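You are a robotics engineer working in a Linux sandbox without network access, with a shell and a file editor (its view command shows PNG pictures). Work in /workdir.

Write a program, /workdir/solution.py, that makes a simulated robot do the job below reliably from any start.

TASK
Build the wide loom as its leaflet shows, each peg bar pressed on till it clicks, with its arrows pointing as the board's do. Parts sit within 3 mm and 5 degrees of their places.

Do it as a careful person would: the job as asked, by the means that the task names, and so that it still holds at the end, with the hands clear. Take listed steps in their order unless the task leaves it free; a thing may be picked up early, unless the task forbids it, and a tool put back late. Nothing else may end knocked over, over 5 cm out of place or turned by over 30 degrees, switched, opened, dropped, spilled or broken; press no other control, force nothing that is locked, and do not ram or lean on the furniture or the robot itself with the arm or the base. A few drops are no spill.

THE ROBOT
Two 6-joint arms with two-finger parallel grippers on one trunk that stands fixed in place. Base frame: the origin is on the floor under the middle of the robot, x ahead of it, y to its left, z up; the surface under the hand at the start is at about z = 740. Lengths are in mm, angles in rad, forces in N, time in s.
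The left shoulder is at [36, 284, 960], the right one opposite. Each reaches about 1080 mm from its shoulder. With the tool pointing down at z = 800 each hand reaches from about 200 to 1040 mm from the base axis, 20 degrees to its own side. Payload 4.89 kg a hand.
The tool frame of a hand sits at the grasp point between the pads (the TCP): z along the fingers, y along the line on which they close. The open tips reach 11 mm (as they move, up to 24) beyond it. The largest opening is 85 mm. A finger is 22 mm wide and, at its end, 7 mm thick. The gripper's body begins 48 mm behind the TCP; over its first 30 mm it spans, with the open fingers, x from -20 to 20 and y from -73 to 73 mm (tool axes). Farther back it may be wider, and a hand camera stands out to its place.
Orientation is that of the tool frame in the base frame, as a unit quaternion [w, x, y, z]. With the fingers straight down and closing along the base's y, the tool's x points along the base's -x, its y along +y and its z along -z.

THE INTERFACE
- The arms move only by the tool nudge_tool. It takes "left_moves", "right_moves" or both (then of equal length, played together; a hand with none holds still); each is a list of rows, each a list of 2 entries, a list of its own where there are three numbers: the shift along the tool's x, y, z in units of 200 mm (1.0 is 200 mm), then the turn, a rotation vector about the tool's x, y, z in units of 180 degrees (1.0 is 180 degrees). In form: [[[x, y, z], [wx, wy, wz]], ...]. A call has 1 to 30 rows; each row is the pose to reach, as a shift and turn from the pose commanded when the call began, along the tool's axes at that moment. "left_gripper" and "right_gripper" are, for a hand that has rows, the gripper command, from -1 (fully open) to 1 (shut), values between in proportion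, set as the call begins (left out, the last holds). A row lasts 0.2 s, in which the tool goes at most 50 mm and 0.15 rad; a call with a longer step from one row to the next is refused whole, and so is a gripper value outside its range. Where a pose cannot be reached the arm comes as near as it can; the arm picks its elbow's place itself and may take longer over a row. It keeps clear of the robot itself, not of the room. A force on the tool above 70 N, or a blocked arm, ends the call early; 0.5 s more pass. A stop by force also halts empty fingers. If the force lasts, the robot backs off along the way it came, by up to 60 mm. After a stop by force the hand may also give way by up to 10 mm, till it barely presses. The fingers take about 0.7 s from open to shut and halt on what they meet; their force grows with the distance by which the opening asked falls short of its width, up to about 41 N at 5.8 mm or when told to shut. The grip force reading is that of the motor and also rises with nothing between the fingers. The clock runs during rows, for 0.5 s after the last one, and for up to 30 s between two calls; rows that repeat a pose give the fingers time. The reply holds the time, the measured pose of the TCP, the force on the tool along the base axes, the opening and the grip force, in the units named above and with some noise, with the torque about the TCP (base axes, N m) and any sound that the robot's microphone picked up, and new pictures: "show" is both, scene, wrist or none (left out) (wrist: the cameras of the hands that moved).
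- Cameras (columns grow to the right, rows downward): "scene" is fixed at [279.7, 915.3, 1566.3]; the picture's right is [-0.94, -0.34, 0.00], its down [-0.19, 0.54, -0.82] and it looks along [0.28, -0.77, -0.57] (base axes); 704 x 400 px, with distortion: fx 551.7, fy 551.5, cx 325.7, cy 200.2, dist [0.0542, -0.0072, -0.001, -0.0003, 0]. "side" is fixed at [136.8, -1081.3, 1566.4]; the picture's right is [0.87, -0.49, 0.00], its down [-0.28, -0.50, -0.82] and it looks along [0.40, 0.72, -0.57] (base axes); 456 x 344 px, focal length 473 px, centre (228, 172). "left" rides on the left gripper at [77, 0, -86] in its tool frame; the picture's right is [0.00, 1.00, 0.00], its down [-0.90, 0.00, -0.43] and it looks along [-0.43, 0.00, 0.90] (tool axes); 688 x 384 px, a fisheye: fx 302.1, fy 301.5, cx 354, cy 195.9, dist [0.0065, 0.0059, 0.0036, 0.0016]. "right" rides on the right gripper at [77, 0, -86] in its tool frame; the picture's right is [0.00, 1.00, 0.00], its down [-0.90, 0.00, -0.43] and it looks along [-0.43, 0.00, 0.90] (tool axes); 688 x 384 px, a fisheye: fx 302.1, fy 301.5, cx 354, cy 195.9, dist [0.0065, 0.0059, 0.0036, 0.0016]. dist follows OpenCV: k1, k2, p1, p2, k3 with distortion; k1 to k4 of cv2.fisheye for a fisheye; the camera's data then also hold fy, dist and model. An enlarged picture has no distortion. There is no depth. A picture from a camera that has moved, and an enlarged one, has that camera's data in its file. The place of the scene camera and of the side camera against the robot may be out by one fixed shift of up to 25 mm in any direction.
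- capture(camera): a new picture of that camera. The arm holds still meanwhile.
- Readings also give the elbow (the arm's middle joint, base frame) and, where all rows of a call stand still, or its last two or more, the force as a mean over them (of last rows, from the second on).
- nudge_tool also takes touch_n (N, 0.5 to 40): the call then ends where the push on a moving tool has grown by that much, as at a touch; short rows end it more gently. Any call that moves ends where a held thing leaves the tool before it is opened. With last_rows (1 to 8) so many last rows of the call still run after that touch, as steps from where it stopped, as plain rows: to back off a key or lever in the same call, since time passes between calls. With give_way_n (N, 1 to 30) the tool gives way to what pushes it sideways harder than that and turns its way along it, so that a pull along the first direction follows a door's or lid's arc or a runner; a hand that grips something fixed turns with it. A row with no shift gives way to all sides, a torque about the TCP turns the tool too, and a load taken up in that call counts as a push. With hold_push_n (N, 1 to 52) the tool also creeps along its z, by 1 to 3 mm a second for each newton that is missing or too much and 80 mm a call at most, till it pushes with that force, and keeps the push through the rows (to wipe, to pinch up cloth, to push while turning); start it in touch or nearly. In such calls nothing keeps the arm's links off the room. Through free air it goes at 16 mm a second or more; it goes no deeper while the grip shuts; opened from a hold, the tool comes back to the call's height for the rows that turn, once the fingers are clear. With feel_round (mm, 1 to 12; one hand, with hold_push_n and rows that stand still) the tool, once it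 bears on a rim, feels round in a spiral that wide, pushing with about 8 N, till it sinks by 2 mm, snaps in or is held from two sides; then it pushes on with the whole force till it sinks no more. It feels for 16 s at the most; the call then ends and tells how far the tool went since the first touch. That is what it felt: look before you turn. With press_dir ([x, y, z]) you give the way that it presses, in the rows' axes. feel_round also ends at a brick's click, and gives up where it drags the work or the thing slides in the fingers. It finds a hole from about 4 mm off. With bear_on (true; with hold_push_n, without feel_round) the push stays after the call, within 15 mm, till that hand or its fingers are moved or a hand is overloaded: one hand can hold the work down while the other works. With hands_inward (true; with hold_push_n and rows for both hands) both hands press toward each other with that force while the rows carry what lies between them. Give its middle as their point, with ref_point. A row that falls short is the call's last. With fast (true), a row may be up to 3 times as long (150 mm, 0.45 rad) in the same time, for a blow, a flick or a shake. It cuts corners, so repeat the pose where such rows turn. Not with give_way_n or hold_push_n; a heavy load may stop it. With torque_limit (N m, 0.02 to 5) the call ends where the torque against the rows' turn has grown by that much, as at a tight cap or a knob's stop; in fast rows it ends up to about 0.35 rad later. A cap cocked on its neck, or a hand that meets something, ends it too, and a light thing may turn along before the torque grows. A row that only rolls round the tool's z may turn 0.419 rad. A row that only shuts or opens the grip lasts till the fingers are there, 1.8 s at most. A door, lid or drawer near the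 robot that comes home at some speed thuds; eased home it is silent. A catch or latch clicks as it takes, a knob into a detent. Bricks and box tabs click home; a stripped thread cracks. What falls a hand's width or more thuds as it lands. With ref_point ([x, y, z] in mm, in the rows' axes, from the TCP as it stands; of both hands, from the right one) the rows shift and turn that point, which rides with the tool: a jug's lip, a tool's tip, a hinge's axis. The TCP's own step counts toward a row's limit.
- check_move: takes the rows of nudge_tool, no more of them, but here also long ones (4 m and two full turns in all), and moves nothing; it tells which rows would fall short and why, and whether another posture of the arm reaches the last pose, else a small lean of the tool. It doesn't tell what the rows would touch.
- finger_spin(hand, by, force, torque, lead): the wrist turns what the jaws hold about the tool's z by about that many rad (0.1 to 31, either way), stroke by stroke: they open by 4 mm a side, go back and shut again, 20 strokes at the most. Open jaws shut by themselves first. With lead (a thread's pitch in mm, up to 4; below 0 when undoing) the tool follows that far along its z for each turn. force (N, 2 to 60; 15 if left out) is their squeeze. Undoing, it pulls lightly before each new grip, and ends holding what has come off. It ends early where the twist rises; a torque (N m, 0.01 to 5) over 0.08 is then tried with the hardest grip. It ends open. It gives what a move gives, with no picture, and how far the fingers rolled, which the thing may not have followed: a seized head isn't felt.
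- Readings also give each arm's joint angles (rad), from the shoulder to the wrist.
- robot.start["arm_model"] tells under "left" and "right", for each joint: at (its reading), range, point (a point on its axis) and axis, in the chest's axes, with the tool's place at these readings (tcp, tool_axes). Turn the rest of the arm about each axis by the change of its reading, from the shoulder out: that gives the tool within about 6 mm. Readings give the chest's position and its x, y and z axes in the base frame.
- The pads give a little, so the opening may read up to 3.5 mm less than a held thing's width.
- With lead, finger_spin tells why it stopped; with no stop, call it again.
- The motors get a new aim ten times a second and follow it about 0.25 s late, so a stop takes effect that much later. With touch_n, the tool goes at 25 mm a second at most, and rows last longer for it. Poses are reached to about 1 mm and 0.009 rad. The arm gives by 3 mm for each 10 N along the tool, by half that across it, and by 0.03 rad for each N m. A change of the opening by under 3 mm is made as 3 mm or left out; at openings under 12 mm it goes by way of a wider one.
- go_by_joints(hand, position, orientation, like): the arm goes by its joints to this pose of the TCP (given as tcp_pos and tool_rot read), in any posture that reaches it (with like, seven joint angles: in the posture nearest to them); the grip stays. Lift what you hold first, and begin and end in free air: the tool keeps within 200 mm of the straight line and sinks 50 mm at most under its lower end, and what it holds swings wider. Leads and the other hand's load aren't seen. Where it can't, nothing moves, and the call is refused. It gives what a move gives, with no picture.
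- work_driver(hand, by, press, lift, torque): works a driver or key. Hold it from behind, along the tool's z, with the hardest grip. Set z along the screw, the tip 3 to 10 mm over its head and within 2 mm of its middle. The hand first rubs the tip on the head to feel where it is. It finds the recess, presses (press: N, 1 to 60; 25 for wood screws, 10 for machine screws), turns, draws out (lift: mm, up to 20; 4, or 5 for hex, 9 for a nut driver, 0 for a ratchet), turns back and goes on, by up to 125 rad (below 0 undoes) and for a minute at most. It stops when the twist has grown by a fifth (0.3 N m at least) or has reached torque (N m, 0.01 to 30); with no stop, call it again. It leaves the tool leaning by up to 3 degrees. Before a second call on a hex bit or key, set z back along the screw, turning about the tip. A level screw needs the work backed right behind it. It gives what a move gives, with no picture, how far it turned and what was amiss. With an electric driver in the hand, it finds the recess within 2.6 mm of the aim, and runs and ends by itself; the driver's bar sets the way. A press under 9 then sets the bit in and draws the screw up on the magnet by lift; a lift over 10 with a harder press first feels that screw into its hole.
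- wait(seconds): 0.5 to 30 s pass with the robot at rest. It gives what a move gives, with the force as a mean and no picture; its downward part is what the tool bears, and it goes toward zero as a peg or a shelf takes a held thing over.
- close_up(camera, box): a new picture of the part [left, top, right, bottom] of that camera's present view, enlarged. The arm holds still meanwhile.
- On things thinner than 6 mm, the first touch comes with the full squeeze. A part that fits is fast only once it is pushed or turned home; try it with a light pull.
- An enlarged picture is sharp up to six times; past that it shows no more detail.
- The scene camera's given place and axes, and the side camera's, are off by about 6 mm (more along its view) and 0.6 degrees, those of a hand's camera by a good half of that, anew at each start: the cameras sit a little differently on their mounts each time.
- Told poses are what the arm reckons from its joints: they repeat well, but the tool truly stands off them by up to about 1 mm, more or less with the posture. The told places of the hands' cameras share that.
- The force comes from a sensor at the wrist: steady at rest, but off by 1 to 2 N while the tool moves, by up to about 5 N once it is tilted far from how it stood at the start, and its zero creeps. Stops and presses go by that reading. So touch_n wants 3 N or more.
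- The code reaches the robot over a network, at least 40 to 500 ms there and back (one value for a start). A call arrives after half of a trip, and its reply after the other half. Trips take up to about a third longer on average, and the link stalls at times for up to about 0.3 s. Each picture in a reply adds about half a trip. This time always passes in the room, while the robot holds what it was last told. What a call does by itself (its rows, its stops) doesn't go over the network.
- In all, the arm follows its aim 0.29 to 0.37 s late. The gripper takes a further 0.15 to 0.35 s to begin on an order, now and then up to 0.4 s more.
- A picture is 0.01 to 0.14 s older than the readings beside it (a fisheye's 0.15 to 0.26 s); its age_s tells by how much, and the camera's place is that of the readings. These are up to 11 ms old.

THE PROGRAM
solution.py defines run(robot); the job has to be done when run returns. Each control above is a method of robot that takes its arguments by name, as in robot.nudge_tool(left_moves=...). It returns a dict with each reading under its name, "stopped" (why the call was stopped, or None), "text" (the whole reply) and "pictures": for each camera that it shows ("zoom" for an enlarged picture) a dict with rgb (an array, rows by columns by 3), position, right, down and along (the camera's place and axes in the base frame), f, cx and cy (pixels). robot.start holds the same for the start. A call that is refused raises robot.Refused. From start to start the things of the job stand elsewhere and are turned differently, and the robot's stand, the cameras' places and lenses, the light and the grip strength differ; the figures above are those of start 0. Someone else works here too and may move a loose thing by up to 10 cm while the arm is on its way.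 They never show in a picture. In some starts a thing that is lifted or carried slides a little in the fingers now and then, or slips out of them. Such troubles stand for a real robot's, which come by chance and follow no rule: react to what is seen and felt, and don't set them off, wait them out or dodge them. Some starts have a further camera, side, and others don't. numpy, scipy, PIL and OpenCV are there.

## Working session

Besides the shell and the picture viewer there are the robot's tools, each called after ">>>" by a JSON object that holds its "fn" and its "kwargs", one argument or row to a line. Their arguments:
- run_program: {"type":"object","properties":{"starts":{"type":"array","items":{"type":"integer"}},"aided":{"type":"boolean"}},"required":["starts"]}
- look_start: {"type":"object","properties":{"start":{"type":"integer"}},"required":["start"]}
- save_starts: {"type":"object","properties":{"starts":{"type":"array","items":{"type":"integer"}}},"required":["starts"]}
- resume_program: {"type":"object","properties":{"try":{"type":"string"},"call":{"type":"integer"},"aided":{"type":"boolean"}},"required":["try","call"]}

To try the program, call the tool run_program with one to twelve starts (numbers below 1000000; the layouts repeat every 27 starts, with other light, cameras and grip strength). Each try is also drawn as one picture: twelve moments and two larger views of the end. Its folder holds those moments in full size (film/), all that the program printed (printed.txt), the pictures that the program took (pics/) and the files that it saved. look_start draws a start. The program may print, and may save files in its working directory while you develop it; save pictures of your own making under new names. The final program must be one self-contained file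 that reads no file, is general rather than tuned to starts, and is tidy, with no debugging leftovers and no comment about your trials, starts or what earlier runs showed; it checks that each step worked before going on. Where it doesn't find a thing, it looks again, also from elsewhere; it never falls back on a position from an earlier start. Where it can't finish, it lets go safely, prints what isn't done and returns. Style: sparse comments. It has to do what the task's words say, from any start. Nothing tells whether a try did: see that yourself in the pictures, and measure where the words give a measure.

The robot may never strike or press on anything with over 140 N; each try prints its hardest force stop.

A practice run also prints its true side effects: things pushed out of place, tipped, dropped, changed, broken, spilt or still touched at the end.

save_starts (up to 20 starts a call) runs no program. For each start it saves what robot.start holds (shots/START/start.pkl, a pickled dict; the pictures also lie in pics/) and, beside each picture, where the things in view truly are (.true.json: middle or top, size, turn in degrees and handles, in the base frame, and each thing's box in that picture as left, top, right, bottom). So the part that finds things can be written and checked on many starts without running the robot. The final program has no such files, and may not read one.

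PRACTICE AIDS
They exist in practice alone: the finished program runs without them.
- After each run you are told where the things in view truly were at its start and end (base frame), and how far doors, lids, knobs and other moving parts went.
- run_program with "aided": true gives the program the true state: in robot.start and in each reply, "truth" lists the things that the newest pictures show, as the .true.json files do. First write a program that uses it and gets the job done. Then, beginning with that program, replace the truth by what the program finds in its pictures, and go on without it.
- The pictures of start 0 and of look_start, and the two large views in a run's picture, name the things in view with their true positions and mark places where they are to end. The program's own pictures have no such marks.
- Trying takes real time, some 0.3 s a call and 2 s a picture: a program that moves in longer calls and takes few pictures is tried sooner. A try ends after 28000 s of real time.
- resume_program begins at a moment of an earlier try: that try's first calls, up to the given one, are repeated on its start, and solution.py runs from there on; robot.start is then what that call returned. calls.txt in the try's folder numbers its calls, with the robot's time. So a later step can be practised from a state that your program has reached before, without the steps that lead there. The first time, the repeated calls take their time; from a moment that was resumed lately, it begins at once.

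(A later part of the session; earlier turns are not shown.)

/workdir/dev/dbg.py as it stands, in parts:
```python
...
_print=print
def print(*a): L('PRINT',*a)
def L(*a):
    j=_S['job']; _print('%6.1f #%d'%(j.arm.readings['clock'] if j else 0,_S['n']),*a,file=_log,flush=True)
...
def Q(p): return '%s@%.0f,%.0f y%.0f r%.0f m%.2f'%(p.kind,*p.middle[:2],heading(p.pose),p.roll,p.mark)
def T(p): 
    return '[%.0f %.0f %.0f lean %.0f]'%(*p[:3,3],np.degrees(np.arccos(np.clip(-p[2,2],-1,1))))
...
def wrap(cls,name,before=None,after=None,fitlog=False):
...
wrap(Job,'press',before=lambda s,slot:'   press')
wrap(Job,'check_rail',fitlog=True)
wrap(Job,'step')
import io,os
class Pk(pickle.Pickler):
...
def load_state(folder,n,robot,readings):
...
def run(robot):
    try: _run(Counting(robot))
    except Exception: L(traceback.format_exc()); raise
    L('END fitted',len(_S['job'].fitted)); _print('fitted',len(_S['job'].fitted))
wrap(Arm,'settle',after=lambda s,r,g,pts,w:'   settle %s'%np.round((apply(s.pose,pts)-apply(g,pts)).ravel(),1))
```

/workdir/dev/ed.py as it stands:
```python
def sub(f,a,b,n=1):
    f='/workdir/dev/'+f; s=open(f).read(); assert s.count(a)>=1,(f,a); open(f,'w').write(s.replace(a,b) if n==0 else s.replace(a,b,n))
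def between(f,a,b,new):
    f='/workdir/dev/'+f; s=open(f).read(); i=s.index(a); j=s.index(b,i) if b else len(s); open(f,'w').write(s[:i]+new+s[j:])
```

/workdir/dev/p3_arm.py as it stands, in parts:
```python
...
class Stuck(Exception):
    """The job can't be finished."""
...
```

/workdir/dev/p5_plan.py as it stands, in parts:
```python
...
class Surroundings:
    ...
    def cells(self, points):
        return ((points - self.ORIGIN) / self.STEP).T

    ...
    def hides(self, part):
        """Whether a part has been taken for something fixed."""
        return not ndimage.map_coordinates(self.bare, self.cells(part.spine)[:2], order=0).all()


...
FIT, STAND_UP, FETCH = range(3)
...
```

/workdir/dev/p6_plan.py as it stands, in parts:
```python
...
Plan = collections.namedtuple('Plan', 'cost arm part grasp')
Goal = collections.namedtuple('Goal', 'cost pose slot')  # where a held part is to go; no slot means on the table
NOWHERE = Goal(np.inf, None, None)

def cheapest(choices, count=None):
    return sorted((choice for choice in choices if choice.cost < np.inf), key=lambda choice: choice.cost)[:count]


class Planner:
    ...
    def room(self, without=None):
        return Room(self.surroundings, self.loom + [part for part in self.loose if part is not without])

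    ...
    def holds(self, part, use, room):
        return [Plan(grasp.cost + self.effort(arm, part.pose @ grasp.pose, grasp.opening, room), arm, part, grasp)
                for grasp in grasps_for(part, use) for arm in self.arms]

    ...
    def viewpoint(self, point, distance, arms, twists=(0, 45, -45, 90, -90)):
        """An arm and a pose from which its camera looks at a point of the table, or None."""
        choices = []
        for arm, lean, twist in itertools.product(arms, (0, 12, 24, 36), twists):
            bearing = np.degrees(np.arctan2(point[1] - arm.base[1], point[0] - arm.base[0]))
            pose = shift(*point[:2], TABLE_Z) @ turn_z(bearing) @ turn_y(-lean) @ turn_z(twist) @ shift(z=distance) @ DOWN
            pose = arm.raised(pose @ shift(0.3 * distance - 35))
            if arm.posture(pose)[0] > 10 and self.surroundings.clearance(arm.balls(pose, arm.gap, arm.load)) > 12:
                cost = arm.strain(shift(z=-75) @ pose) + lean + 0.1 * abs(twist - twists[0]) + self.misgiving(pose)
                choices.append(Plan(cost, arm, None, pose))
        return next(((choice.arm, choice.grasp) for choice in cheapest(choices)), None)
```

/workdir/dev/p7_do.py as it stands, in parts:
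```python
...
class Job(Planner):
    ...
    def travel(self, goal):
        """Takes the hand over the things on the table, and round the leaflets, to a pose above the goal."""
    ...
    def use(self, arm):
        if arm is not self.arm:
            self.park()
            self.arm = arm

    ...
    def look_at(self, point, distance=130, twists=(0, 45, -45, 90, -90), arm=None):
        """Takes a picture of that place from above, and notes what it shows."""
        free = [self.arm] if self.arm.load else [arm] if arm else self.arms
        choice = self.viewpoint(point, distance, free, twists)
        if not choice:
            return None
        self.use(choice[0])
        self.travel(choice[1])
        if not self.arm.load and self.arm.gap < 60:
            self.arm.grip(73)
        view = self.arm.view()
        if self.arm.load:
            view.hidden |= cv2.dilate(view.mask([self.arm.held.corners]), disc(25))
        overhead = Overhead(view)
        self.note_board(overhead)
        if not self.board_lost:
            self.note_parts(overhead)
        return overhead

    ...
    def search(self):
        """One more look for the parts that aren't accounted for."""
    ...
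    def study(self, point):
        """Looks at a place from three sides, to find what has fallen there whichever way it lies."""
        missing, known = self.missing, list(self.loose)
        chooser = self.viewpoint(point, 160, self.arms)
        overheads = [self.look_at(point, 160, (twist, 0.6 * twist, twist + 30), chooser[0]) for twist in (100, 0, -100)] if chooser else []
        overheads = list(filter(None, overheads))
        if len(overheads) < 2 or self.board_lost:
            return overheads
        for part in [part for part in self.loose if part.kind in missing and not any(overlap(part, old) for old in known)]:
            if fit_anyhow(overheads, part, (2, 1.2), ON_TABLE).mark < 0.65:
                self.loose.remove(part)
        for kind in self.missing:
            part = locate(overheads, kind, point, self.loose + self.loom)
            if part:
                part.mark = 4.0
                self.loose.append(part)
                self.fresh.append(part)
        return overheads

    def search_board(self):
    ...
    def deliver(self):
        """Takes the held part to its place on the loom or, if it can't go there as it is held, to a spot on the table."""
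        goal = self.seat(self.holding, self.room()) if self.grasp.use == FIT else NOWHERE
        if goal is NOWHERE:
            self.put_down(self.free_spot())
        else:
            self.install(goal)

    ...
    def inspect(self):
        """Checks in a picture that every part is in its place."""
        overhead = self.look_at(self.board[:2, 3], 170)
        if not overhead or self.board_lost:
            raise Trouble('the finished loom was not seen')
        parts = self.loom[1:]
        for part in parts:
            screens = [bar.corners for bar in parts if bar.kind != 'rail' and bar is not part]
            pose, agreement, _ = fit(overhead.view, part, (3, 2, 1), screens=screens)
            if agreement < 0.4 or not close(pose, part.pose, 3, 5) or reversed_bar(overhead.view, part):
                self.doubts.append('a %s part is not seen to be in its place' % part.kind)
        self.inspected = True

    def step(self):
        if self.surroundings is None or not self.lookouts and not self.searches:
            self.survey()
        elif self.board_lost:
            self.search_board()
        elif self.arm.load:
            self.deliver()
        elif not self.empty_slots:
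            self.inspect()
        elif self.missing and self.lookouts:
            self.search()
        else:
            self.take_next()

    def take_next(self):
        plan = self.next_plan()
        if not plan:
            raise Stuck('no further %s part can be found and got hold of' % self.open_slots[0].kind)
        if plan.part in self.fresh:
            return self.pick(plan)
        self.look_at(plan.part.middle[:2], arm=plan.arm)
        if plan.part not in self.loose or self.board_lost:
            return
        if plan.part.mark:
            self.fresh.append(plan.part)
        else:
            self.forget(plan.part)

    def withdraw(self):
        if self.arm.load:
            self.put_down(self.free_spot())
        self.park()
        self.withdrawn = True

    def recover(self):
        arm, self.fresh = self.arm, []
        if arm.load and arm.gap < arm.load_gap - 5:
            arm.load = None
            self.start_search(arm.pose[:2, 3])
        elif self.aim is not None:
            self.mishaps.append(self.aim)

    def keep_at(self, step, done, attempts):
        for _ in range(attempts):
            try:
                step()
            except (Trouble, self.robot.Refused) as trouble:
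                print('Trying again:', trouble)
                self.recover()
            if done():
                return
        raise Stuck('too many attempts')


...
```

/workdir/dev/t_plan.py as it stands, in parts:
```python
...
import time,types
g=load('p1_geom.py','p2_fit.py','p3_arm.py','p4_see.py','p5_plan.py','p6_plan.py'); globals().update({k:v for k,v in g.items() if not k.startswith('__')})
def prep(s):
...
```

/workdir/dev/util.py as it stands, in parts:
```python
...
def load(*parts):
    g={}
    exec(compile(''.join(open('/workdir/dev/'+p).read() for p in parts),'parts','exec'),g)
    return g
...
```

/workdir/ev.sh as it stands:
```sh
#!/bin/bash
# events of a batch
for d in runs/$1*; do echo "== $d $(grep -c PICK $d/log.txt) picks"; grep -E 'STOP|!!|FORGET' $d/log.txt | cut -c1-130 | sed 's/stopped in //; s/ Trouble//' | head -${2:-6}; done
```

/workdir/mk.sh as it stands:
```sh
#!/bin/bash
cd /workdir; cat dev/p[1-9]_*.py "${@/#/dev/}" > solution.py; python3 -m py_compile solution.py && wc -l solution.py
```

```bash
cd /workdir/dev; python3 - <<'E'
from ed import *
sub('p7_do.py',"        self.inspected = True\n","")
between('p7_do.py','    def step(self):','    def take_next','''    def step(self):
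        if self.board_lost:
            self.search_board()
        elif self.arm.load:
            self.deliver()
        elif self.missing and self.lookouts:
            self.search()
        else:
            self.take_next()

''')
sub('p7_do.py',"        self.withdrawn = True\n","")
sub('p7_do.py',"""        overhead = self.look_at(self.board[:2, 3], 170)
""","""        if self.board_lost:
            self.search_board()
        overhead = self.look_at(self.board[:2, 3], 170)
""")
between('p7_do.py','    def keep_at',None,'''    def persist(self, action, attempts=4):
        """Tries an action till it goes through without trouble."""
        for _ in range(attempts):
            try:
                return action()
            except (Trouble, self.robot.Refused) as trouble:
                print('Trying again:', trouble)
                self.recover()
        raise Stuck('a step failed again and again')

    def build(self):
        self.persist(self.survey)
        for _ in range(300):
            if not self.empty_slots:
                return self.persist(self.inspect)
            self.persist(self.step, 12)
        raise Stuck('too many attempts')


def run(robot):
    job = Job(robot)
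    for stage in (job.build, lambda: job.persist(job.withdraw)):
        try:
            stage()
        except Stuck as reason:
            job.doubts.append(str(reason))
    for kind, count in collections.Counter(slot.kind for slot in job.empty_slots).items():
        job.doubts.append('%s parts not fitted: %d' % (kind, count))
    print('Not done: ' + '; '.join(job.doubts) if job.doubts else 'The loom is built.')
''')
sub('p6_plan.py',"                choices.append(Plan(cost, arm, None, pose))\n        return next(((choice.arm, choice.grasp) for choice in cheapest(choices)), None)","                choices.append(Viewpoint(cost, arm, pose))\n        return next(iter(cheapest(choices)), None)")
sub('p6_plan.py',"NOWHERE = Goal","Viewpoint = collections.namedtuple('Viewpoint', 'cost arm pose')\nNOWHERE = Goal")
sub('p7_do.py',"        self.use(choice[0])\n        self.travel(choice[1])","        self.use(choice.arm)\n        self.travel(choice.pose)")
sub('p7_do.py',"""        chooser = self.viewpoint(point, 160, self.arms)
        overheads = [self.look_at(point, 160, (twist, 0.6 * twist, twist + 30), chooser[0]) for twist in (100, 0, -100)] if chooser else []
        overheads = list(filter(None, overheads))
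""","""        choice = self.viewpoint(point, 160, self.arms)
        if not choice:
            return []
        overheads = [self.look_at(point, 160, (twist, 0.6 * twist, twist + 30), choice.arm) for twist in (100, 0, -100)]
        overheads = list(filter(None, overheads))
""")
sub('dbg.py',"wrap(Job,'check_rail',fitlog=True)\n","wrap(Job,'check_rail',fitlog=True)\nwrap(Job,'inspect',fitlog=True)\n")
sub('dbg.py',"L('END fitted',len(_S['job'].fitted)); _print('fitted',len(_S['job'].fitted))","L('END fitted',len(_S['job'].fitted)); _print('fitted',len(_S['job'].fitted),_S['job'].doubts)")
E
cd ..; ./mk.sh dbg.py
```

```text
1632 solution.py
```

>>> {"fn": "run_program", "kwargs": {
  "starts": [2,4,7,8,11,10,12,13]
}}

```text
start 2: the program ran to its end; ended at 1148 s after 526 calls; force stops 0; side effects: none; picture: runs/022_start2/film.png
truly, at the start (base frame, mm): loom board middle [679.0, -28.0, 755.0], turned -87.0 degrees; stud rail middle [804.0, -92.0, 748.0], turned -8.0 degrees; stud rail middle [850.0, 275.0, 748.0], turned 177.0 degrees; stud rail middle [852.0, -86.0, 748.0], turned -3.0 degrees; stud rail middle [830.0, 78.0, 748.0], turned -6.0 degrees; pink peg bar middle [453.0, -33.0, 748.0], turned -177.0 degrees; pink peg bar middle [465.0, 262.0, 748.0], turned 74.0 degrees; teal peg bar middle [467.0, -246.0, 748.0], turned 40.0 degrees; teal peg bar middle [693.0, 310.0, 748.0], turned -79.0 degrees; yellow peg bar middle [675.0, -247.0, 748.0], turned 170.0 degrees; yellow peg bar middle [622.0, 183.0, 748.0], turned 10.0 degrees; teal peg bar middle [498.0, -93.0, 748.0], turned 171.0 degrees; teal peg bar middle [711.0, 177.0, 753.0], turned -80.0 degrees; pink peg bar middle [500.0, 130.0, 748.0], turned -120.0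 degrees; pink peg bar middle [724.0, -329.0, 748.0], turned 169.0 degrees; small gear middle [716.0, -405.0, 768.0], turned -90.0 degrees
truly, at the end (base frame, mm): loom board middle [679.0, -28.0, 755.0], turned -87.0 degrees; stud rail middle [686.0, -103.0, 768.0], turned -87.0 degrees; stud rail middle [677.0, 47.0, 768.0], turned -87.0 degrees; stud rail middle [683.0, -53.0, 768.0], turned -87.0 degrees; stud rail middle [680.0, -3.0, 768.0], turned 93.0 degrees; pink peg bar middle [630.0, 24.0, 785.0], turned -87.0 degrees; pink peg bar middle [732.0, -70.0, 785.0], turned -87.0 degrees; teal peg bar middle [661.0, -84.0, 785.0], turned -88.0 degrees; teal peg bar middle [703.0, 18.0, 785.0], turned -86.0 degrees; yellow peg bar middle [684.0, -73.0, 785.0], turned -87.0 degrees; yellow peg bar middle [678.0, 27.0, 785.0], turned -86.0 degrees; teal peg bar middle [709.0, -81.0, 785.0], turned -87.0 degrees; teal peg bar middle [655.0, 16.0, 785.0], turned -86.0 degrees; pink peg bar middle [726.0, 30.0, 785.0], turned -87.0 degrees; pink peg bar middle [636.0, -76.0, 785.0], turned -87.0 degrees; large gear middle [616.0, -455.0, 767.0], turned -90.0 degrees
fitted 14 []

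start 4: the program ran to its end; ended at 1406 s after 609 calls; force stops 0; side effects: none; picture: runs/022_start4/film.png
truly, at the start (base frame, mm): loom board middle [752.0, -86.0, 755.0], turned -97.0 degrees; stud rail middle [904.0, -191.0, 748.0], turned 4.0 degrees; stud rail middle [821.0, 144.0, 748.0], turned 10.0 degrees; stud rail middle [963.0, -237.0, 748.0], turned 178.0 degrees; stud rail middle [945.0, -20.0, 748.0], turned -4.0 degrees; pink peg bar middle [523.0, -167.0, 748.0], turned 84.0 degrees; pink peg bar middle [560.0, 53.0, 748.0], turned -88.0 degrees; teal peg bar middle [543.0, -398.0, 748.0], turned 40.0 degrees; teal peg bar middle [892.0, -10.0, 748.0], turned 93.0 degrees; yellow peg bar middle [892.0, -408.0, 748.0], turned 177.0 degrees; yellow peg bar middle [942.0, 255.0, 748.0], turned 7.0 degrees; teal peg bar middle [841.0, -301.0, 748.0], turned -106.0 degrees; teal peg bar middle [689.0, 103.0, 748.0], turned 15.0 degrees; pink peg bar middle [931.0, 147.0, 748.0], turned -115.0 degrees; pink peg bar middle [617.0, -261.0, 753.0], turned -74.0 degrees; large gear middle [716.0, -555.0, 767.0], turned -90.0 degrees
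truly, at the end (base frame, mm): loom board middle [752.0, -86.0, 755.0], turned -97.0 degrees; stud rail middle [745.0, -161.0, 768.0], turned -97.0 degrees; stud rail middle [763.0, -12.0, 768.0], turned -97.0 degrees; stud rail middle [751.0, -112.0, 768.0], turned 83.0 degrees; stud rail middle [757.0, -62.0, 768.0], turned -97.0 degrees; pink peg bar middle [701.0, -126.0, 785.0], turned -98.0 degrees; pink peg bar middle [713.0, -26.0, 785.0], turned -97.0 degrees; teal peg bar middle [771.0, -144.0, 785.0], turned -97.0 degrees; teal peg bar middle [783.0, -45.0, 785.0], turned -97.0 degrees; yellow peg bar middle [749.0, -131.0, 785.0], turned -97.0 degrees; yellow peg bar middle [761.0, -32.0, 785.0], turned -97.0 degrees; teal peg bar middle [724.0, -138.0, 785.0], turned -96.0 degrees; teal peg bar middle [736.0, -39.0, 785.0], turned -97.0 degrees; pink peg bar middle [808.0, -38.0, 785.0], turned -96.0 degrees; pink peg bar middle [796.0, -137.0, 785.0], turned -97.0 degrees; large gear middle [716.0, -555.0, 767.0], turned -90.0 degrees
fitted 14 []

start 7: the program ran to its end; ended at 1213 s after 570 calls; force stops 0; side effects: none; picture: runs/022_start7/film.png
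truly, at the start (base frame, mm): loom board middle [759.0, -94.0, 755.0], turned -86.0 degrees; stud rail middle [532.0, -70.0, 748.0], turned -121.0 degrees; stud rail middle [878.0, 221.0, 748.0], turned -171.0 degrees; stud rail middle [892.0, -199.0, 748.0], turned -1.0 degrees; stud rail middle [893.0, -32.0, 748.0], turned 7.0 degrees; pink peg bar middle [777.0, -300.0, 748.0], turned 46.0 degrees; pink peg bar middle [759.0, 76.0, 748.0], turned -1.0 degrees; teal peg bar middle [656.0, -339.0, 748.0], turned 47.0 degrees; teal peg bar middle [700.0, 200.0, 748.0], turned -37.0 degrees; yellow peg bar middle [888.0, -400.0, 748.0], turned -119.0 degrees; yellow peg bar middle [622.0, 90.0, 748.0], turned 4.0 degrees; teal peg bar middle [489.0, -293.0, 748.0], turned -106.0 degrees; teal peg bar middle [785.0, 165.0, 748.0], turned -86.0 degrees; pink peg bar middle [527.0, 22.0, 748.0], turned 174.0 degrees; pink peg bar middle [574.0, -202.0, 748.0], turned 133.0 degrees; small gear middle [766.0, -505.0, 768.0], turned -90.0 degrees
truly, at the end (base frame, mm): loom board middle [759.0, -94.0, 755.0], turned -86.0 degrees; stud rail middle [763.0, -119.0, 768.0], turned -86.0 degrees; stud rail middle [757.0, -19.0, 768.0], turned 94.0 degrees; stud rail middle [767.0, -168.0, 768.0], turned -86.0 degrees; stud rail middle [760.0, -69.0, 768.0], turned -86.0 degrees; pink peg bar middle [717.0, -142.0, 785.0], turned -86.0 degrees; pink peg bar middle [813.0, -135.0, 785.0], turned -87.0 degrees; teal peg bar middle [789.0, -147.0, 785.0], turned -87.0 degrees; teal peg bar middle [735.0, -50.0, 785.0], turned -86.0 degrees; yellow peg bar middle [765.0, -138.0, 785.0], turned -87.0 degrees; yellow peg bar middle [758.0, -39.0, 785.0], turned -85.0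 degrees; teal peg bar middle [741.0, -150.0, 785.0], turned -86.0 degrees; teal peg bar middle [782.0, -47.0, 785.0], turned -86.0 degrees; pink peg bar middle [710.0, -42.0, 785.0], turned -86.0 degrees; pink peg bar middle [806.0, -35.0, 785.0], turned -86.0 degrees; large gear middle [666.0, -555.0, 767.0], turned -90.0 degrees
fitted 14 []

start 8: the program ran to its end; ended at 1198 s after 533 calls; force stops 0; side effects: none; picture: runs/022_start8/film.png
truly, at the start (base frame, mm): loom board middle [666.0, -16.0, 755.0], turned 3.0 degrees; stud rail middle [904.0, -42.0, 748.0], turned 2.0 degrees; stud rail middle [908.0, 140.0, 748.0], turned -5.0 degrees; stud rail middle [950.0, -88.0, 748.0], turned 5.0 degrees; stud rail middle [951.0, 142.0, 748.0], turned 1.0 degrees; pink peg bar middle [701.0, -288.0, 748.0], turned -171.0 degrees; pink peg bar middle [932.0, 300.0, 748.0], turned -90.0 degrees; teal peg bar middle [776.0, -196.0, 753.0], turned -64.0 degrees; teal peg bar middle [666.0, 249.0, 748.0], turned 162.0 degrees; yellow peg bar middle [842.0, -99.0, 753.0], turned 96.0 degrees; yellow peg bar middle [697.0, 143.0, 748.0], turned -48.0 degrees; teal peg bar middle [955.0, -253.0, 748.0], turned -158.0 degrees; teal peg bar middle [836.0, 40.0, 748.0], turned -106.0 degrees; pink peg bar middle [808.0, 407.0, 748.0], turned -153.0 degrees; pink peg bar middle [567.0, -233.0, 748.0], turned 46.0 degrees; large gear middle [716.0, -405.0, 767.0], turned -90.0 degrees
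truly, at the end (base frame, mm): loom board middle [666.0, -17.0, 755.0], turned 3.0 degrees; stud rail middle [641.0, -15.0, 768.0], turned 3.0 degrees; stud rail middle [591.0, -18.0, 768.0], turned 3.0 degrees; stud rail middle [741.0, -10.0, 768.0], turned 3.0 degrees; stud rail middle [691.0, -13.0, 768.0], turned 3.0 degrees; pink peg bar middle [613.0, -65.0, 785.0], turned 3.0 degrees; pink peg bar middle [608.0, 31.0, 785.0], turned 3.0 degrees; teal peg bar middle [622.0, -40.0, 785.0], turned 4.0 degrees; teal peg bar middle [619.0, 7.0, 785.0], turned 3.0 degrees; yellow peg bar middle [611.0, -17.0, 785.0], turned 3.0 degrees; yellow peg bar middle [711.0, -12.0, 785.0], turned 3.0 degrees; teal peg bar middle [722.0, -35.0, 785.0], turned 3.0 degrees; teal peg bar middle [719.0, 12.0, 785.0], turned 3.0 degrees; pink peg bar middle [808.0, 407.0, 748.0], turned -153.0 degrees; pink peg bar middle [713.0, -60.0, 785.0], turned 3.0 degrees; large gear middle [716.0, -405.0, 767.0], turned -90.0 degrees
fitted 13 ['no further pink part can be found and got hold of', 'pink parts not fitted: 1']

start 11: the program ran to its end; ended at 1328 s after 561 calls; force stops 0; side effects: none; picture: runs/022_start11/film.png
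truly, at the start (base frame, mm): loom board middle [674.0, 63.0, 755.0], turned 179.0 degrees; stud rail middle [831.0, -13.0, 748.0], turned -1.0 degrees; stud rail middle [909.0, 30.0, 748.0], turned 7.0 degrees; stud rail middle [889.0, -143.0, 748.0], turned 7.0 degrees; stud rail middle [958.0, 95.0, 748.0], turned -2.0 degrees; pink peg bar middle [622.0, -236.0, 748.0], turned 18.0 degrees; pink peg bar middle [748.0, 346.0, 748.0], turned 79.0 degrees; teal peg bar middle [608.0, -130.0, 748.0], turned -44.0 degrees; teal peg bar middle [652.0, 233.0, 748.0], turned 176.0 degrees; yellow peg bar middle [914.0, -297.0, 748.0], turned -116.0 degrees; yellow peg bar middle [888.0, 185.0, 748.0], turned -97.0 degrees; teal peg bar middle [759.0, -316.0, 748.0], turned 1.0 degrees; teal peg bar middle [816.0, 323.0, 748.0], turned 99.0 degrees; pink peg bar middle [752.0, 217.0, 753.0], turned 78.0 degrees; pink peg bar middle [734.0, -171.0, 753.0], turned -98.0 degrees; large gear middle [716.0, -455.0, 767.0], turned -90.0 degrees
truly, at the end (base frame, mm): loom board middle [674.0, 63.0, 755.0], turned 179.0 degrees; stud rail middle [649.0, 61.0, 768.0], turned 179.0 degrees; stud rail middle [699.0, 61.0, 768.0], turned -1.0 degrees; stud rail middle [599.0, 62.0, 768.0], turned -1.0 degrees; stud rail middle [749.0, 60.0, 768.0], turned 179.0 degrees; pink peg bar middle [728.0, 12.0, 785.0], turned 179.0 degrees; pink peg bar middle [730.0, 108.0, 785.0], turned 179.0 degrees; teal peg bar middle [619.0, 38.0, 785.0], turned 179.0 degrees; teal peg bar middle [620.0, 86.0, 785.0], turned 179.0 degrees; yellow peg bar middle [629.0, 62.0, 785.0], turned 179.0 degrees; yellow peg bar middle [729.0, 60.0, 785.0], turned 179.0 degrees; teal peg bar middle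 [719.0, 36.0, 785.0], turned 178.0 degrees; teal peg bar middle [720.0, 84.0, 785.0], turned 179.0 degrees; pink peg bar middle [630.0, 110.0, 785.0], turned 180.0 degrees; pink peg bar middle [628.0, 14.0, 785.0], turned 179.0 degrees; large gear middle [716.0, -455.0, 767.0], turned -90.0 degrees
fitted 14 []

start 10: the program ran to its end; ended at 1521 s after 673 calls; force stops 0; side effects: none; picture: runs/022_start10/film.png
truly, at the start (base frame, mm): loom board middle [794.0, 40.0, 755.0], turned -89.0 degrees; stud rail middle [907.0, -61.0, 748.0], turned 0.0 degrees; stud rail middle [893.0, 407.0, 748.0], turned 121.0 degrees; stud rail middle [952.0, -52.0, 748.0], turned -4.0 degrees; stud rail middle [929.0, 141.0, 748.0], turned -171.0 degrees; pink peg bar middle [513.0, -144.0, 748.0], turned 112.0 degrees; pink peg bar middle [1012.0, 313.0, 748.0], turned 5.0 degrees; teal peg bar middle [932.0, -250.0, 748.0], turned 57.0 degrees; teal peg bar middle [619.0, 203.0, 748.0], turned 18.0 degrees; yellow peg bar middle [758.0, -246.0, 748.0], turned -157.0 degrees; yellow peg bar middle [760.0, 234.0, 748.0], turned 164.0 degrees; teal peg bar middle [625.0, -81.0, 748.0], turned 75.0 degrees; teal peg bar middle [761.0, 352.0, 748.0], turned 72.0 degrees; pink peg bar middle [520.0, 270.0, 748.0], turned 176.0 degrees; pink peg bar middle [577.0, 98.0, 748.0], turned -77.0 degrees; large gear middle [716.0, -405.0, 767.0], turned -90.0 degrees
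truly, at the end (base frame, mm): loom board middle [794.0, 41.0, 755.0], turned -89.0 degrees; stud rail middle [797.0, -34.0, 768.0], turned -89.0 degrees; stud rail middle [796.0, 116.0, 768.0], turned 91.0 degrees; stud rail middle [797.0, 16.0, 768.0], turned -89.0 degrees; stud rail middle [797.0, 66.0, 768.0], turned -89.0 degrees; pink peg bar middle [749.0, -5.0, 785.0], turned -89.0 degrees; pink peg bar middle [844.0, 96.0, 785.0], turned -89.0 degrees; teal peg bar middle [821.0, -14.0, 785.0], turned -89.0 degrees; teal peg bar middle [772.0, 85.0, 785.0], turned -90.0 degrees; yellow peg bar middle [797.0, -4.0, 785.0], turned -90.0 degrees; yellow peg bar middle [796.0, 96.0, 785.0], turned -89.0 degrees; teal peg bar middle [773.0, -15.0, 785.0], turned -90.0 degrees; teal peg bar middle [820.0, 86.0, 785.0], turned -89.0 degrees; pink peg bar middle [845.0, -4.0, 785.0], turned -90.0 degrees; pink peg bar middle [748.0, 95.0, 785.0], turned -89.0 degrees; large gear middle [716.0, -405.0, 767.0], turned -90.0 degrees
fitted 14 []

start 12: the program ran to its end; ended at 1465 s after 595 calls; force stops 0; side effects: none; picture: runs/022_start12/film.png
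truly, at the start (base frame, mm): loom board middle [678.0, -50.0, 755.0], turned -90.0 degrees; stud rail middle [709.0, -319.0, 748.0], turned 154.0 degrees; stud rail middle [846.0, 43.0, 748.0], turned 4.0 degrees; stud rail middle [860.0, -118.0, 748.0], turned -3.0 degrees; stud rail middle [720.0, 226.0, 748.0], turned -33.0 degrees; pink peg bar middle [604.0, -278.0, 748.0], turned -150.0 degrees; pink peg bar middle [805.0, -140.0, 748.0], turned -106.0 degrees; teal peg bar middle [395.0, -193.0, 748.0], turned 55.0 degrees; teal peg bar middle [595.0, 225.0, 748.0], turned 180.0 degrees; yellow peg bar middle [518.0, -130.0, 748.0], turned -92.0 degrees; yellow peg bar middle [607.0, 290.0, 748.0], turned 176.0 degrees; teal peg bar middle [713.0, -206.0, 748.0], turned -174.0 degrees; teal peg bar middle [935.0, 183.0, 748.0], turned -57.0 degrees; pink peg bar middle [553.0, 130.0, 748.0], turned -107.0 degrees; pink peg bar middle [476.0, -26.0, 748.0], turned -3.0 degrees; large gear middle [616.0, -505.0, 767.0], turned -90.0 degrees
truly, at the end (base frame, mm): loom board middle [679.0, -50.0, 755.0], turned -90.0 degrees; stud rail middle [681.0, -125.0, 768.0], turned 90.0 degrees; stud rail middle [681.0, -25.0, 768.0], turned -90.0 degrees; stud rail middle [681.0, -75.0, 768.0], turned -90.0 degrees; stud rail middle [681.0, 25.0, 768.0], turned 90.0 degrees; pink peg bar middle [633.0, -95.0, 785.0], turned -90.0 degrees; pink peg bar middle [633.0, 5.0, 785.0], turned -90.0 degrees; teal peg bar middle [657.0, -105.0, 785.0], turned -90.0 degrees; teal peg bar middle [705.0, -5.0, 785.0], turned -90.0 degrees; yellow peg bar middle [681.0, -95.0, 785.0], turned -90.0 degrees; yellow peg bar middle [681.0, 5.0, 785.0], turned -89.0 degrees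; teal peg bar middle [705.0, -105.0, 785.0], turned -90.0 degrees; teal peg bar middle [657.0, -5.0, 785.0], turned -90.0 degrees; pink peg bar middle [729.0, 5.0, 785.0], turned -89.0 degrees; pink peg bar middle [729.0, -95.0, 785.0], turned -90.0 degrees; large gear middle [616.0, -505.0, 767.0], turned -90.0 degrees
fitted 14 []

start 13: the program ran to its end; ended at 1196 s after 555 calls; force stops 0; side effects: none; picture: runs/022_start13/film.png
truly, at the start (base frame, mm): loom board middle [686.0, 48.0, 755.0], turned -89.0 degrees; stud rail middle [810.0, -42.0, 748.0], turned -3.0 degrees; stud rail middle [801.0, 286.0, 748.0], turned -169.0 degrees; stud rail middle [852.0, -49.0, 748.0], turned 3.0 degrees; stud rail middle [825.0, 124.0, 748.0], turned 16.0 degrees; pink peg bar middle [519.0, -132.0, 748.0], turned 159.0 degrees; pink peg bar middle [633.0, 277.0, 753.0], turned -87.0 degrees; teal peg bar middle [776.0, -297.0, 748.0], turned -9.0 degrees; teal peg bar middle [550.0, 372.0, 748.0], turned -113.0 degrees; yellow peg bar middle [718.0, -182.0, 748.0], turned 81.0 degrees; yellow peg bar middle [402.0, 124.0, 748.0], turned -131.0 degrees; teal peg bar middle [826.0, -192.0, 748.0], turned -131.0 degrees; teal peg bar middle [505.0, 126.0, 748.0], turned -88.0 degrees; pink peg bar middle [646.0, 389.0, 748.0], turned 3.0 degrees; pink peg bar middle [566.0, -308.0, 748.0], turned -42.0 degrees; small gear middle [716.0, -355.0, 768.0], turned -90.0 degrees
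truly, at the end (base frame, mm): loom board middle [686.0, 48.0, 755.0], turned -89.0 degrees; stud rail middle [689.0, -27.0, 768.0], turned -89.0 degrees; stud rail middle [688.0, 123.0, 768.0], turned -89.0 degrees; stud rail middle [689.0, 23.0, 768.0], turned 91.0 degrees; stud rail middle [688.0, 73.0, 768.0], turned 91.0 degrees; pink peg bar middle [736.0, 103.0, 785.0], turned -90.0 degrees; pink peg bar middle [640.0, 102.0, 785.0], turned -89.0 degrees; teal peg bar middle [665.0, -7.0, 785.0], turned -89.0 degrees; teal peg bar middle [664.0, 92.0, 785.0], turned -90.0 degrees; yellow peg bar middle [689.0, 3.0, 785.0], turned -89.0 degrees; yellow peg bar middle [688.0, 103.0, 785.0], turned -89.0 degrees; teal peg bar middle [713.0, -7.0, 785.0], turned -89.0 degrees; teal peg bar middle [712.0, 93.0, 785.0], turned -89.0 degrees; pink peg bar middle [641.0, 2.0, 785.0], turned -89.0 degrees; pink peg bar middle [737.0, 3.0, 785.0], turned -89.0 degrees; large gear middle [616.0, -405.0, 767.0], turned -90.0 degrees
fitted 14 ['a yellow part is not seen to be in its place', 'a teal part is not seen to be in its place', 'a teal part is not seen to be in its place', 'a pink part is not seen to be in its place', 'a pink part is not seen to be in its place', 'a pink part is not seen to be in its place']
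```

```bash
cd /workdir; ./ev.sh 022 10; python3 dev/st.py 022; grep -n "survey\|LOCATE" runs/022_start8/log.txt | head -30; tail -60 runs/022_start8/log.txt | cut -c1-170; tail -22 runs/022_start13/log.txt | cut -c1-150
```

```text
== runs/022_start10 32 picks
 946.6 #427    STOP row 5 (left hand): the held thing left the tool;  [532. 286. 837.]
 948.4 #427 !! put_down the part left the fingers
1119.1 #500 !! sight a part has slid in the fingers
1226.8 #551 FORGET pink@602,129 y-90 r90 m1.69
1226.8 #551 !! pick a part does not lie as it was seen
1255.1 #561 FORGET pink@602,129 y-90 r90 m1.51
1255.1 #561 !! pick a part does not lie as it was seen
1310.9 #580 !! feel the part left the fingers
== runs/022_start11 25 picks
1063.9 #449 FORGET yellow@902,181 y82 r103 m0.50
== runs/022_start12 27 picks
 287.6 #118    STOP row 5 (left hand): the held thing left the tool;  [813.  11. 840.]
 289.5 #118 !! install the part left the fingers
1093.3 #448    STOP row 4 (right hand): the held thing left the tool; [ 575. -269.  842.]
1095.4 #448 !! put_down the part left the fingers
1133.7 #464    STOP row 6 (right hand): the held thing left the tool; [ 564. -269.  848.]
1136.0 #464 !! put_down the part left the fingers
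== runs/022_start13 25 picks
 192.9 #98 FORGET rail@853,-49 y-88 r0 m1.83
 192.9 #98 !! pick a part does not lie as it was seen
== runs/022_start2 23 picks
 777.2 #358 FORGET teal@494,-109 y-8 r103 m0.55
== runs/022_start4 26 picks
 653.8 #280 FORGET teal@856,-307 y75 r103 m0.53
== runs/022_start7 26 picks
  86.7 #39 FORGET rail@533,-70 y-31 r-0 m1.92
  86.7 #39 !! pick a part does not lie as it was seen
== runs/022_start8 24 picks
 310.9 #141 FORGET yellow@843,-101 y96 r-0 m1.84
 310.9 #141 !! pick a part does not lie as it was seen
 345.6 #156 !! sight a part has slid in the fingers
 532.4 #241 !! sight a part has slid in the fingers
 720.1 #326    STOP row 10 (right hand): the held thing left the tool [ 761. -311.  853.]
 723.2 #326 !! put_down the part left the fingers
1192.6 #532 FORGET pink@948,298 y90 r103 m0.52
1192.6 #532 !! step Stuck no further pink part can be found and got hold of
022_start10/ #167 bar tries ['7.1', '9.9']
022_start10/ #212 bar tries ['6.8', '9.7']
022_start10/ #254 bar tries ['6.5', '9.8']
022_start10/ #296 bar tries ['7.', '9.7']
022_start10/ #338 bar tries ['6.7', '9.8']
022_start10/ #396 bar tries ['6.6', '9.5']
022_start10/ #457 bar tries ['6.5', '9.6']
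022_start10/ #498 bar ('pink', [-1.0, -0.7, -1.1, -1.9, 0.6, -4.0], 1.0, 282)
022_start10/ #513 bar tries ['6.7', '9.7']
022_start10/ #595 bar tries ['6.4', '9.3']
022_start10/ #653 bar tries ['6.', '9.4']
022_start11/ #42 rail ('rail', [-0.2, -0.6, -0.6, 0.1, -0.8, 0.1], 0.84, 221)
022_start11/ #161 bar tries ['7.1', '9.2']
022_start11/ #207 bar tries ['6.9', '9.2']
022_start11/ #250 bar tries ['6.8', '9.2']
022_start11/ #291 bar tries ['6.5', '9.']
022_start11/ #346 bar tries ['6.8', '9.1']
022_start11/ #402 bar tries ['6.6', '9.4']
022_start11/ #430 bar tries ['6.4', '9.']
022_start11/ #456 bar tries ['6.3', '9.4']
022_start11/ #499 bar tries ['6.9', '8.9']
022_start11/ #541 bar tries ['6.6', '8.9']
022_start12/ #134 rail ('rail', [1.4, -0.1, -4.5, 0.0, -4.6, -0.1], 0.89, 205)
022_start12/ #170 bar tries ['7.', '9.3']
022_start12/ #212 bar tries ['6.5', '9.7']
022_start12/ #253 bar tries ['6.8', '9.7']
022_start12/ #293 bar tries ['6.5', '9.8']
022_start12/ #337 bar tries ['6.7', '9.3']
022_start12/ #377 bar tries ['14.', '6.7', '9.']
022_start12/ #422 bar tries ['6.3', '9.']
022_start12/ #479 bar tries ['6.7', '9.1']
022_start12/ #521 bar tries ['6.1', '9.3']
022_start12/ #575 bar tries ['6.4', '8.9']
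022_start13/ #149 bar tries ['6.6', '9.6']
022_start13/ #214 bar tries ['6.4', '9.2']
022_start13/ #256 bar tries ['6.7', '9.4']
022_start13/ #300 bar tries ['6.8', '8.4']
022_start13/ #341 bar tries ['6.7', '9.2']
022_start13/ #385 bar tries ['6.2', '8.8']
022_start13/ #410 bar tries ['6.3', '8.9']
022_start13/ #451 bar tries ['6.4', '8.7']
022_start13/ #492 bar tries ['6.2', '8.7']
022_start13/ #534 bar tries ['6.5', '8.8']
022_start2/l #112 rail ('rail', [1.3, -0.2, -2.3, 0.0, 0.6, -0.1], 1.0, 217)
022_start2/l #147 bar tries ['6.8', '9.4']
022_start2/l #189 bar tries ['6.9', '8.6']
022_start2/l #215 bar tries ['6.5', '9.1']
022_start2/l #255 bar tries ['6.6', '8.9']
022_start2/l #298 bar tries ['6.4', '9.3']
022_start2/l #339 bar tries ['6.6', '8.7']
022_start2/l #381 bar tries ['6.5', '8.6']
022_start2/l #422 bar tries ['6.3', '8.5']
022_start2/l #463 bar tries ['6.7', '9.2']
022_start2/l #506 bar tries ['6.6', '9.']
022_start4/l #183 bar tries ['7.', '9.7']
022_start4/l #243 bar tries ['7.1', '9.6']
022_start4/l #287 bar tries ['6.8', '9.6']
022_start4/l #334 bar tries ['6.7', '9.6']
022_start4/l #378 bar tries ['6.9', '9.4']
022_start4/l #438 bar tries ['6.8', '9.3']
022_start4/l #464 bar tries ['6.5', '9.3']
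022_start4/l #507 bar tries ['6.5', '9.3']
022_start4/l #548 bar tries ['6.1', '9.2']
022_start4/l #590 bar tries ['6.4', '9.3']
022_start7/l #101 rail ('rail', [1.2, -1.0, -1.1, 0.1, -1.3, -0.1], 0.84, 135)
022_start7/l #156 bar tries ['7.', '9.8']
022_start7/l #197 bar tries ['6.8', '9.7']
022_start7/l #242 bar tries ['6.6', '9.4']
022_start7/l #283 bar tries ['6.6', '9.4']
022_start7/l #327 bar tries ['7.', '9.7']
022_start7/l #367 bar tries ['6.6', '9.4']
022_start7/l #408 bar tries ['6.7', '9.3']
022_start7/l #448 bar tries ['5.9', '9.']
022_start7/l #493 bar tries ['6.4', '9.5']
022_start7/l #552 bar tries ['6.4', '9.4']
022_start8/l #154 bar ('yellow', [-0.2, -0.9, -1.4, 0.4, -1.0, -4.7], 0.99, 280)
022_start8/l #169 bar tries ['6.7', '9.7']
022_start8/l #213 bar tries ['7.', '9.8']
022_start8/l #239 bar ('teal', [-0.5, -0.9, -1.4, -1.4, -0.4, 4.9], 0.99, 292)
022_start8/l #255 bar tries ['6.5', '9.4']
022_start8/l #298 bar tries ['6.', '9.5']
022_start8/l #342 bar tries ['6.5', '9.2']
022_start8/l #386 bar tries ['6.2', '9.5']
022_start8/l #428 bar tries ['6.2', '9.']
022_start8/l #472 bar tries ['6.4', '9.1']
022_start8/l #515 bar tries ['6.4', '9.3']
rail 32 [-0.15 -0.1  -0.9   0.   -0.2  -0.1   0.98] [0.52 0.74 0.44 0.15 1.04 0.15 0.03] height [-1.5 -1.2 -0.8 -0.1  1.3]
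bar 82 [-0.5  -0.15 -0.5  -1.8   0.    0.    0.99] [0.59 0.52 0.3  0.59 0.15 0.15 0.01] height [3.4 3.7 4.3 4.8 4.9]
board points [ 132.   197.8  757.5 1000. ]
2:  72.0 #33 survey board (665.7 -14.9 739.9 | 0.0 0.0 2.6) missing {} mounts ['(-0.1 -1.7 -3.7 | -0.0 -0.4 0.3)', '(3.0 -1.5 -2.0 | 0.3 -0.1 0.2)']
 980.5 #438    feel 7 -> True [-0.2 -0.9  6.2]
 983.7 #440    press
 990.2 #443    feel 7 -> True [0.3 0.2 9. ]
 990.2 #444    heard snap
 992.2 #444    feel 14 -> True [ 0.3  0.1 12.6]
 994.0 #445 PRINT Fitted part 11 of 14 (pink)
1000.6 #448 look [ 567. -235.] right [563 -236 870 lean 0] loose 4 miss {}
1000.6 #448 PICK right pink@567,-235 y45 r90 m1.78 use 1 cost 66 [585 -239 761 lean 30]
1011.1 #452    fit pink (-0.9 -0.0 0.2 | -0.0 0.3 0.0) 0.95 420
1012.9 #453    settle [-0.3 -0.3 -0.5]
1019.5 #456    gap 67.2/67.3
1019.5 #456 PUT pink@585,-200 y-150 r0 m0.00 [584 -217 769 lean 60]
1035.7 #460    feel 5 -> True [-0.3 -0.1  6.4]
1045.3 #465 look [ 585. -200.] right [580 -202 870 lean 0] loose 4 miss {}
1045.3 #465 PICK right pink@585,-200 y-150 r-0 m1.87 use 0 cost 9 [577 -204 778 lean 0]
1052.3 #468    fit pink (-0.4 0.7 -0.0 | 0.0 0.0 -0.0) 0.96 397
1054.1 #469    settle [ 0.  -0.3  0.7]
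1060.5 #472    gap 67.2/67.3
1060.5 #472 INSTALL pink [ 45. -48.]
1067.2 #475    fit pink (-0.8 -1.6 -0.4 | -2.1 0.1 0.2) 0.95 276
1067.2 #475    fit board (-0.2 -0.1 -0.0 | -0.0 0.0 -0.1) 0.92 967
1071.8 #478    fit pink (-0.3 -0.5 0.1 | -0.5 0.1 -0.1) 0.94 278
1071.8 #478    fit board (-0.3 -0.1 -0.0 | 0.0 0.0 0.1) 0.94 751
1073.9 #479    settle [-0.3  0.2  0.6 -0.3 -0.1  0.1]
1077.7 #480    feel 7 -> True [0.1 0.2 6.4]
1081.0 #482    press
1087.7 #485    feel 7 -> True [-0.2  0.1  9.1]
1087.7 #486    heard snap
1089.6 #486    feel 14 -> True [ 0.6  0.3 12.1]
1091.4 #487 PRINT Fitted part 12 of 14 (pink)
1104.4 #492 look [932. 298.] left [928 299 870 lean 0] loose 3 miss {}
1104.4 #492 PICK left pink@932,298 y-90 r90 m1.83 use 1 cost 72 [916 309 761 lean 38]
1111.1 #495    fit pink (0.0 0.0 -1.4 | -0.0 -0.0 0.0) 0.78 63
1111.1 #495    fit pink (0.4 0.0 0.1 | -0.0 -2.5 0.6) 0.18 106
1113.0 #496    settle [-0.  -0.6 -0.2]
1119.5 #499    gap 67.2/67.3
1119.5 #499 PUT pink@640,210 y0 r0 m0.00 [630 223 769 lean 52]
1134.0 #503    feel 5 -> True [0.4 0.1 5.4]
1144.4 #508 look [640. 210.] left [636 212 870 lean 0] loose 3 miss {}
1144.4 #508 PICK left pink@640,210 y-0 r-0 m1.90 use 0 cost 8 [630 210 778 lean 0]
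1150.9 #511    fit pink (0.0 -0.1 -0.0 | -0.0 0.0 -0.1) 0.97 398
1152.9 #512    settle [-0.1 -0.  -0. ]
1159.4 #515    gap 67.2/67.3
1159.4 #515 INSTALL pink [-55.  48.]
1162.2 #517    fit pink (-0.0 -0.1 -0.5 | 1.0 -0.3 0.2) 1.00 275
1162.2 #517    fit board (0.4 0.3 0.0 | -0.0 -0.0 -0.1) 0.95 824
1166.8 #520    fit pink (-0.1 0.2 -0.0 | -0.1 -0.1 -0.0) 1.00 275
1166.8 #520    fit board (0.0 0.2 0.0 | -0.0 -0.0 -0.0) 0.97 629
1168.9 #521    settle [-0.1  0.1 -0.3 -0.1  0.1 -0.2]
1172.4 #522    feel 7 -> True [ 0.2 -0.   6.4]
1175.7 #524    press
1182.3 #527    feel 7 -> True [ 0.1 -0.4  9.3]
1182.3 #528    heard snap
1184.4 #528    feel 14 -> True [ 0.1 -0.3 12.4]
1186.2 #529 PRINT Fitted part 13 of 14 (pink)
1192.6 #532 FORGET pink@948,298 y90 r103 m0.52
1192.6 #532 look [948. 298.] left [943 300 871 lean 0] loose 1 miss {}
1192.6 #532 !! step Stuck no further pink part can be found and got hold of
1198.1 #533 PRINT Not done: no further pink part can be found and got hold of; pink parts not fitted: 1
1198.1 #533 END fitted 13
1172.5 #547    feel 14 -> True [ 0.5  0.1 13.1]
1175.1 #548    feel 22 -> True [ 0.5  0.1 16.7]
1175.1 #549    heard snap
1178.4 #549    feel 31 -> True [ 0.1 -0.3 19.9]
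1180.1 #550 PRINT Fitted part 14 of 14 (pink)
1191.2 #554 look [689.  49.] left [675 57 910 lean 0] loose 0 miss {}
1191.2 #554    fit rail (-1.4 -1.2 0.0 | 0.0 0.0 0.4) 0.87 52
1191.2 #554    fit rail (-1.5 -2.0 0.0 | -0.0 -0.0 -0.5) 0.79 52
1191.2 #554    fit rail (-1.5 -1.0 -0.0 | -0.0 -0.0 -0.0) 1.00 47
1191.2 #554    fit rail (-1.4 0.6 -0.0 | 0.0 0.0 1.5) 1.00 50
1191.2 #554    fit yellow (1.3 -1.5 0.0 | -0.0 -0.0 0.0) 1.00 101
1191.2 #554    fit yellow (1.1 -1.7 -0.0 | -0.0 -0.0 -0.0) 0.98 154
1191.2 #554    fit teal (1.3 -1.4 0.0 | -0.0 -0.0 0.1) 1.00 99
1191.2 #554    fit teal (1.2 -1.6 -0.0 | 0.0 -0.0 -0.1) 0.77 219
1191.2 #554    fit teal (1.4 -1.2 -0.0 | 0.0 -0.0 -0.1) 0.91 148
1191.2 #554    fit teal (1.1 -1.6 0.0 | -0.0 -0.0 -0.0) 1.00 142
1191.2 #554    fit pink (1.2 -1.7 -0.0 | 0.0 -0.0 -0.2) 0.98 246
1191.2 #554    fit pink (1.3 -1.6 0.0 | 0.0 0.0 -0.1) 0.99 166
1191.2 #554    fit pink (1.0 -1.6 0.0 | 0.0 -0.0 -0.2) 0.98 129
1191.2 #554    fit pink (1.3 -1.4 0.0 | 0.0 -0.0 -0.2) 0.98 97
1196.1 #555 PRINT Not done: a yellow part is not seen to be in its place; a teal part is not seen to be in its place; a teal part is not seen to be in
1196.1 #555 END fitted 14
```

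```bash
cd /workdir; cat > dev/t_s.py <<'E'
import sys,os,pickle,types,glob,time
os.chdir('/workdir'); os.makedirs('/tmp/w',exist_ok=True)
src=''.join(open(f).read() for f in sorted(glob.glob('dev/p[1-9]_*.py')))+open('dev/dbg.py').read()
os.chdir('/tmp/w'); exec(compile(src,'sol','exec'),globals()); os.chdir('/workdir')
print=_print
def state(run,n):
    k=int(run.split('start')[1])%27
    start=pickle.load(open('/workdir/shots/%d/start.pkl'%k,'rb'))
    robot=types.SimpleNamespace(start=start,Refused=KeyError)
    j=Job.__new__(Job); j.__dict__.update(load_state('/workdir/runs/'+run,n,robot,dict(start))); _S['job']=j; return j
E
cat > /tmp/a.py <<'E'
exec(open('/workdir/dev/t_s.py').read())
j=state('022_start8',532)
print([Q(p) for p in j.loose])
p=j.loose[0]; room=j.room(p)
for use in (STAND_UP,FETCH):
    print(use,[(round(x.cost),x.arm.name) for x in cheapest(j.holds(p,use,room),5)])
print(j.surroundings.hides(p))
s=j.surroundings
im=np.clip(s.distances[:,:,2]*3,0,255).astype(np.uint8); im=cv2.cvtColor(im,cv2.COLOR_GRAY2BGR); im[~s.bare]=(0,0,160)
for q in j.ever_seen+j.loose:
    c=s.cells(q.spine)[:2].T.astype(int)
    for a in c: im[a[0],a[1]]=(0,255,0)
cv2.imwrite('pics/a.png',cv2.resize(im[::-1,::-1],None,fx=3,fy=3,interpolation=0))
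E
python3 /tmp/a.py; ls runs/022_start8 | head -20 | tr '\n' ' '
```

```text
['pink@810,406 y-153 r90 m1.22']
1 []
2 []
True
big1.pkl big2.pkl big3.pkl big4.pkl big5.pkl calls.txt film film.png log.txt pics printed.txt s0033.pkl s0035.pkl s0043.pkl s0053.pkl s0056.pkl s0064.pkl s0074.pkl s0078.pkl s0086.pkl 
```

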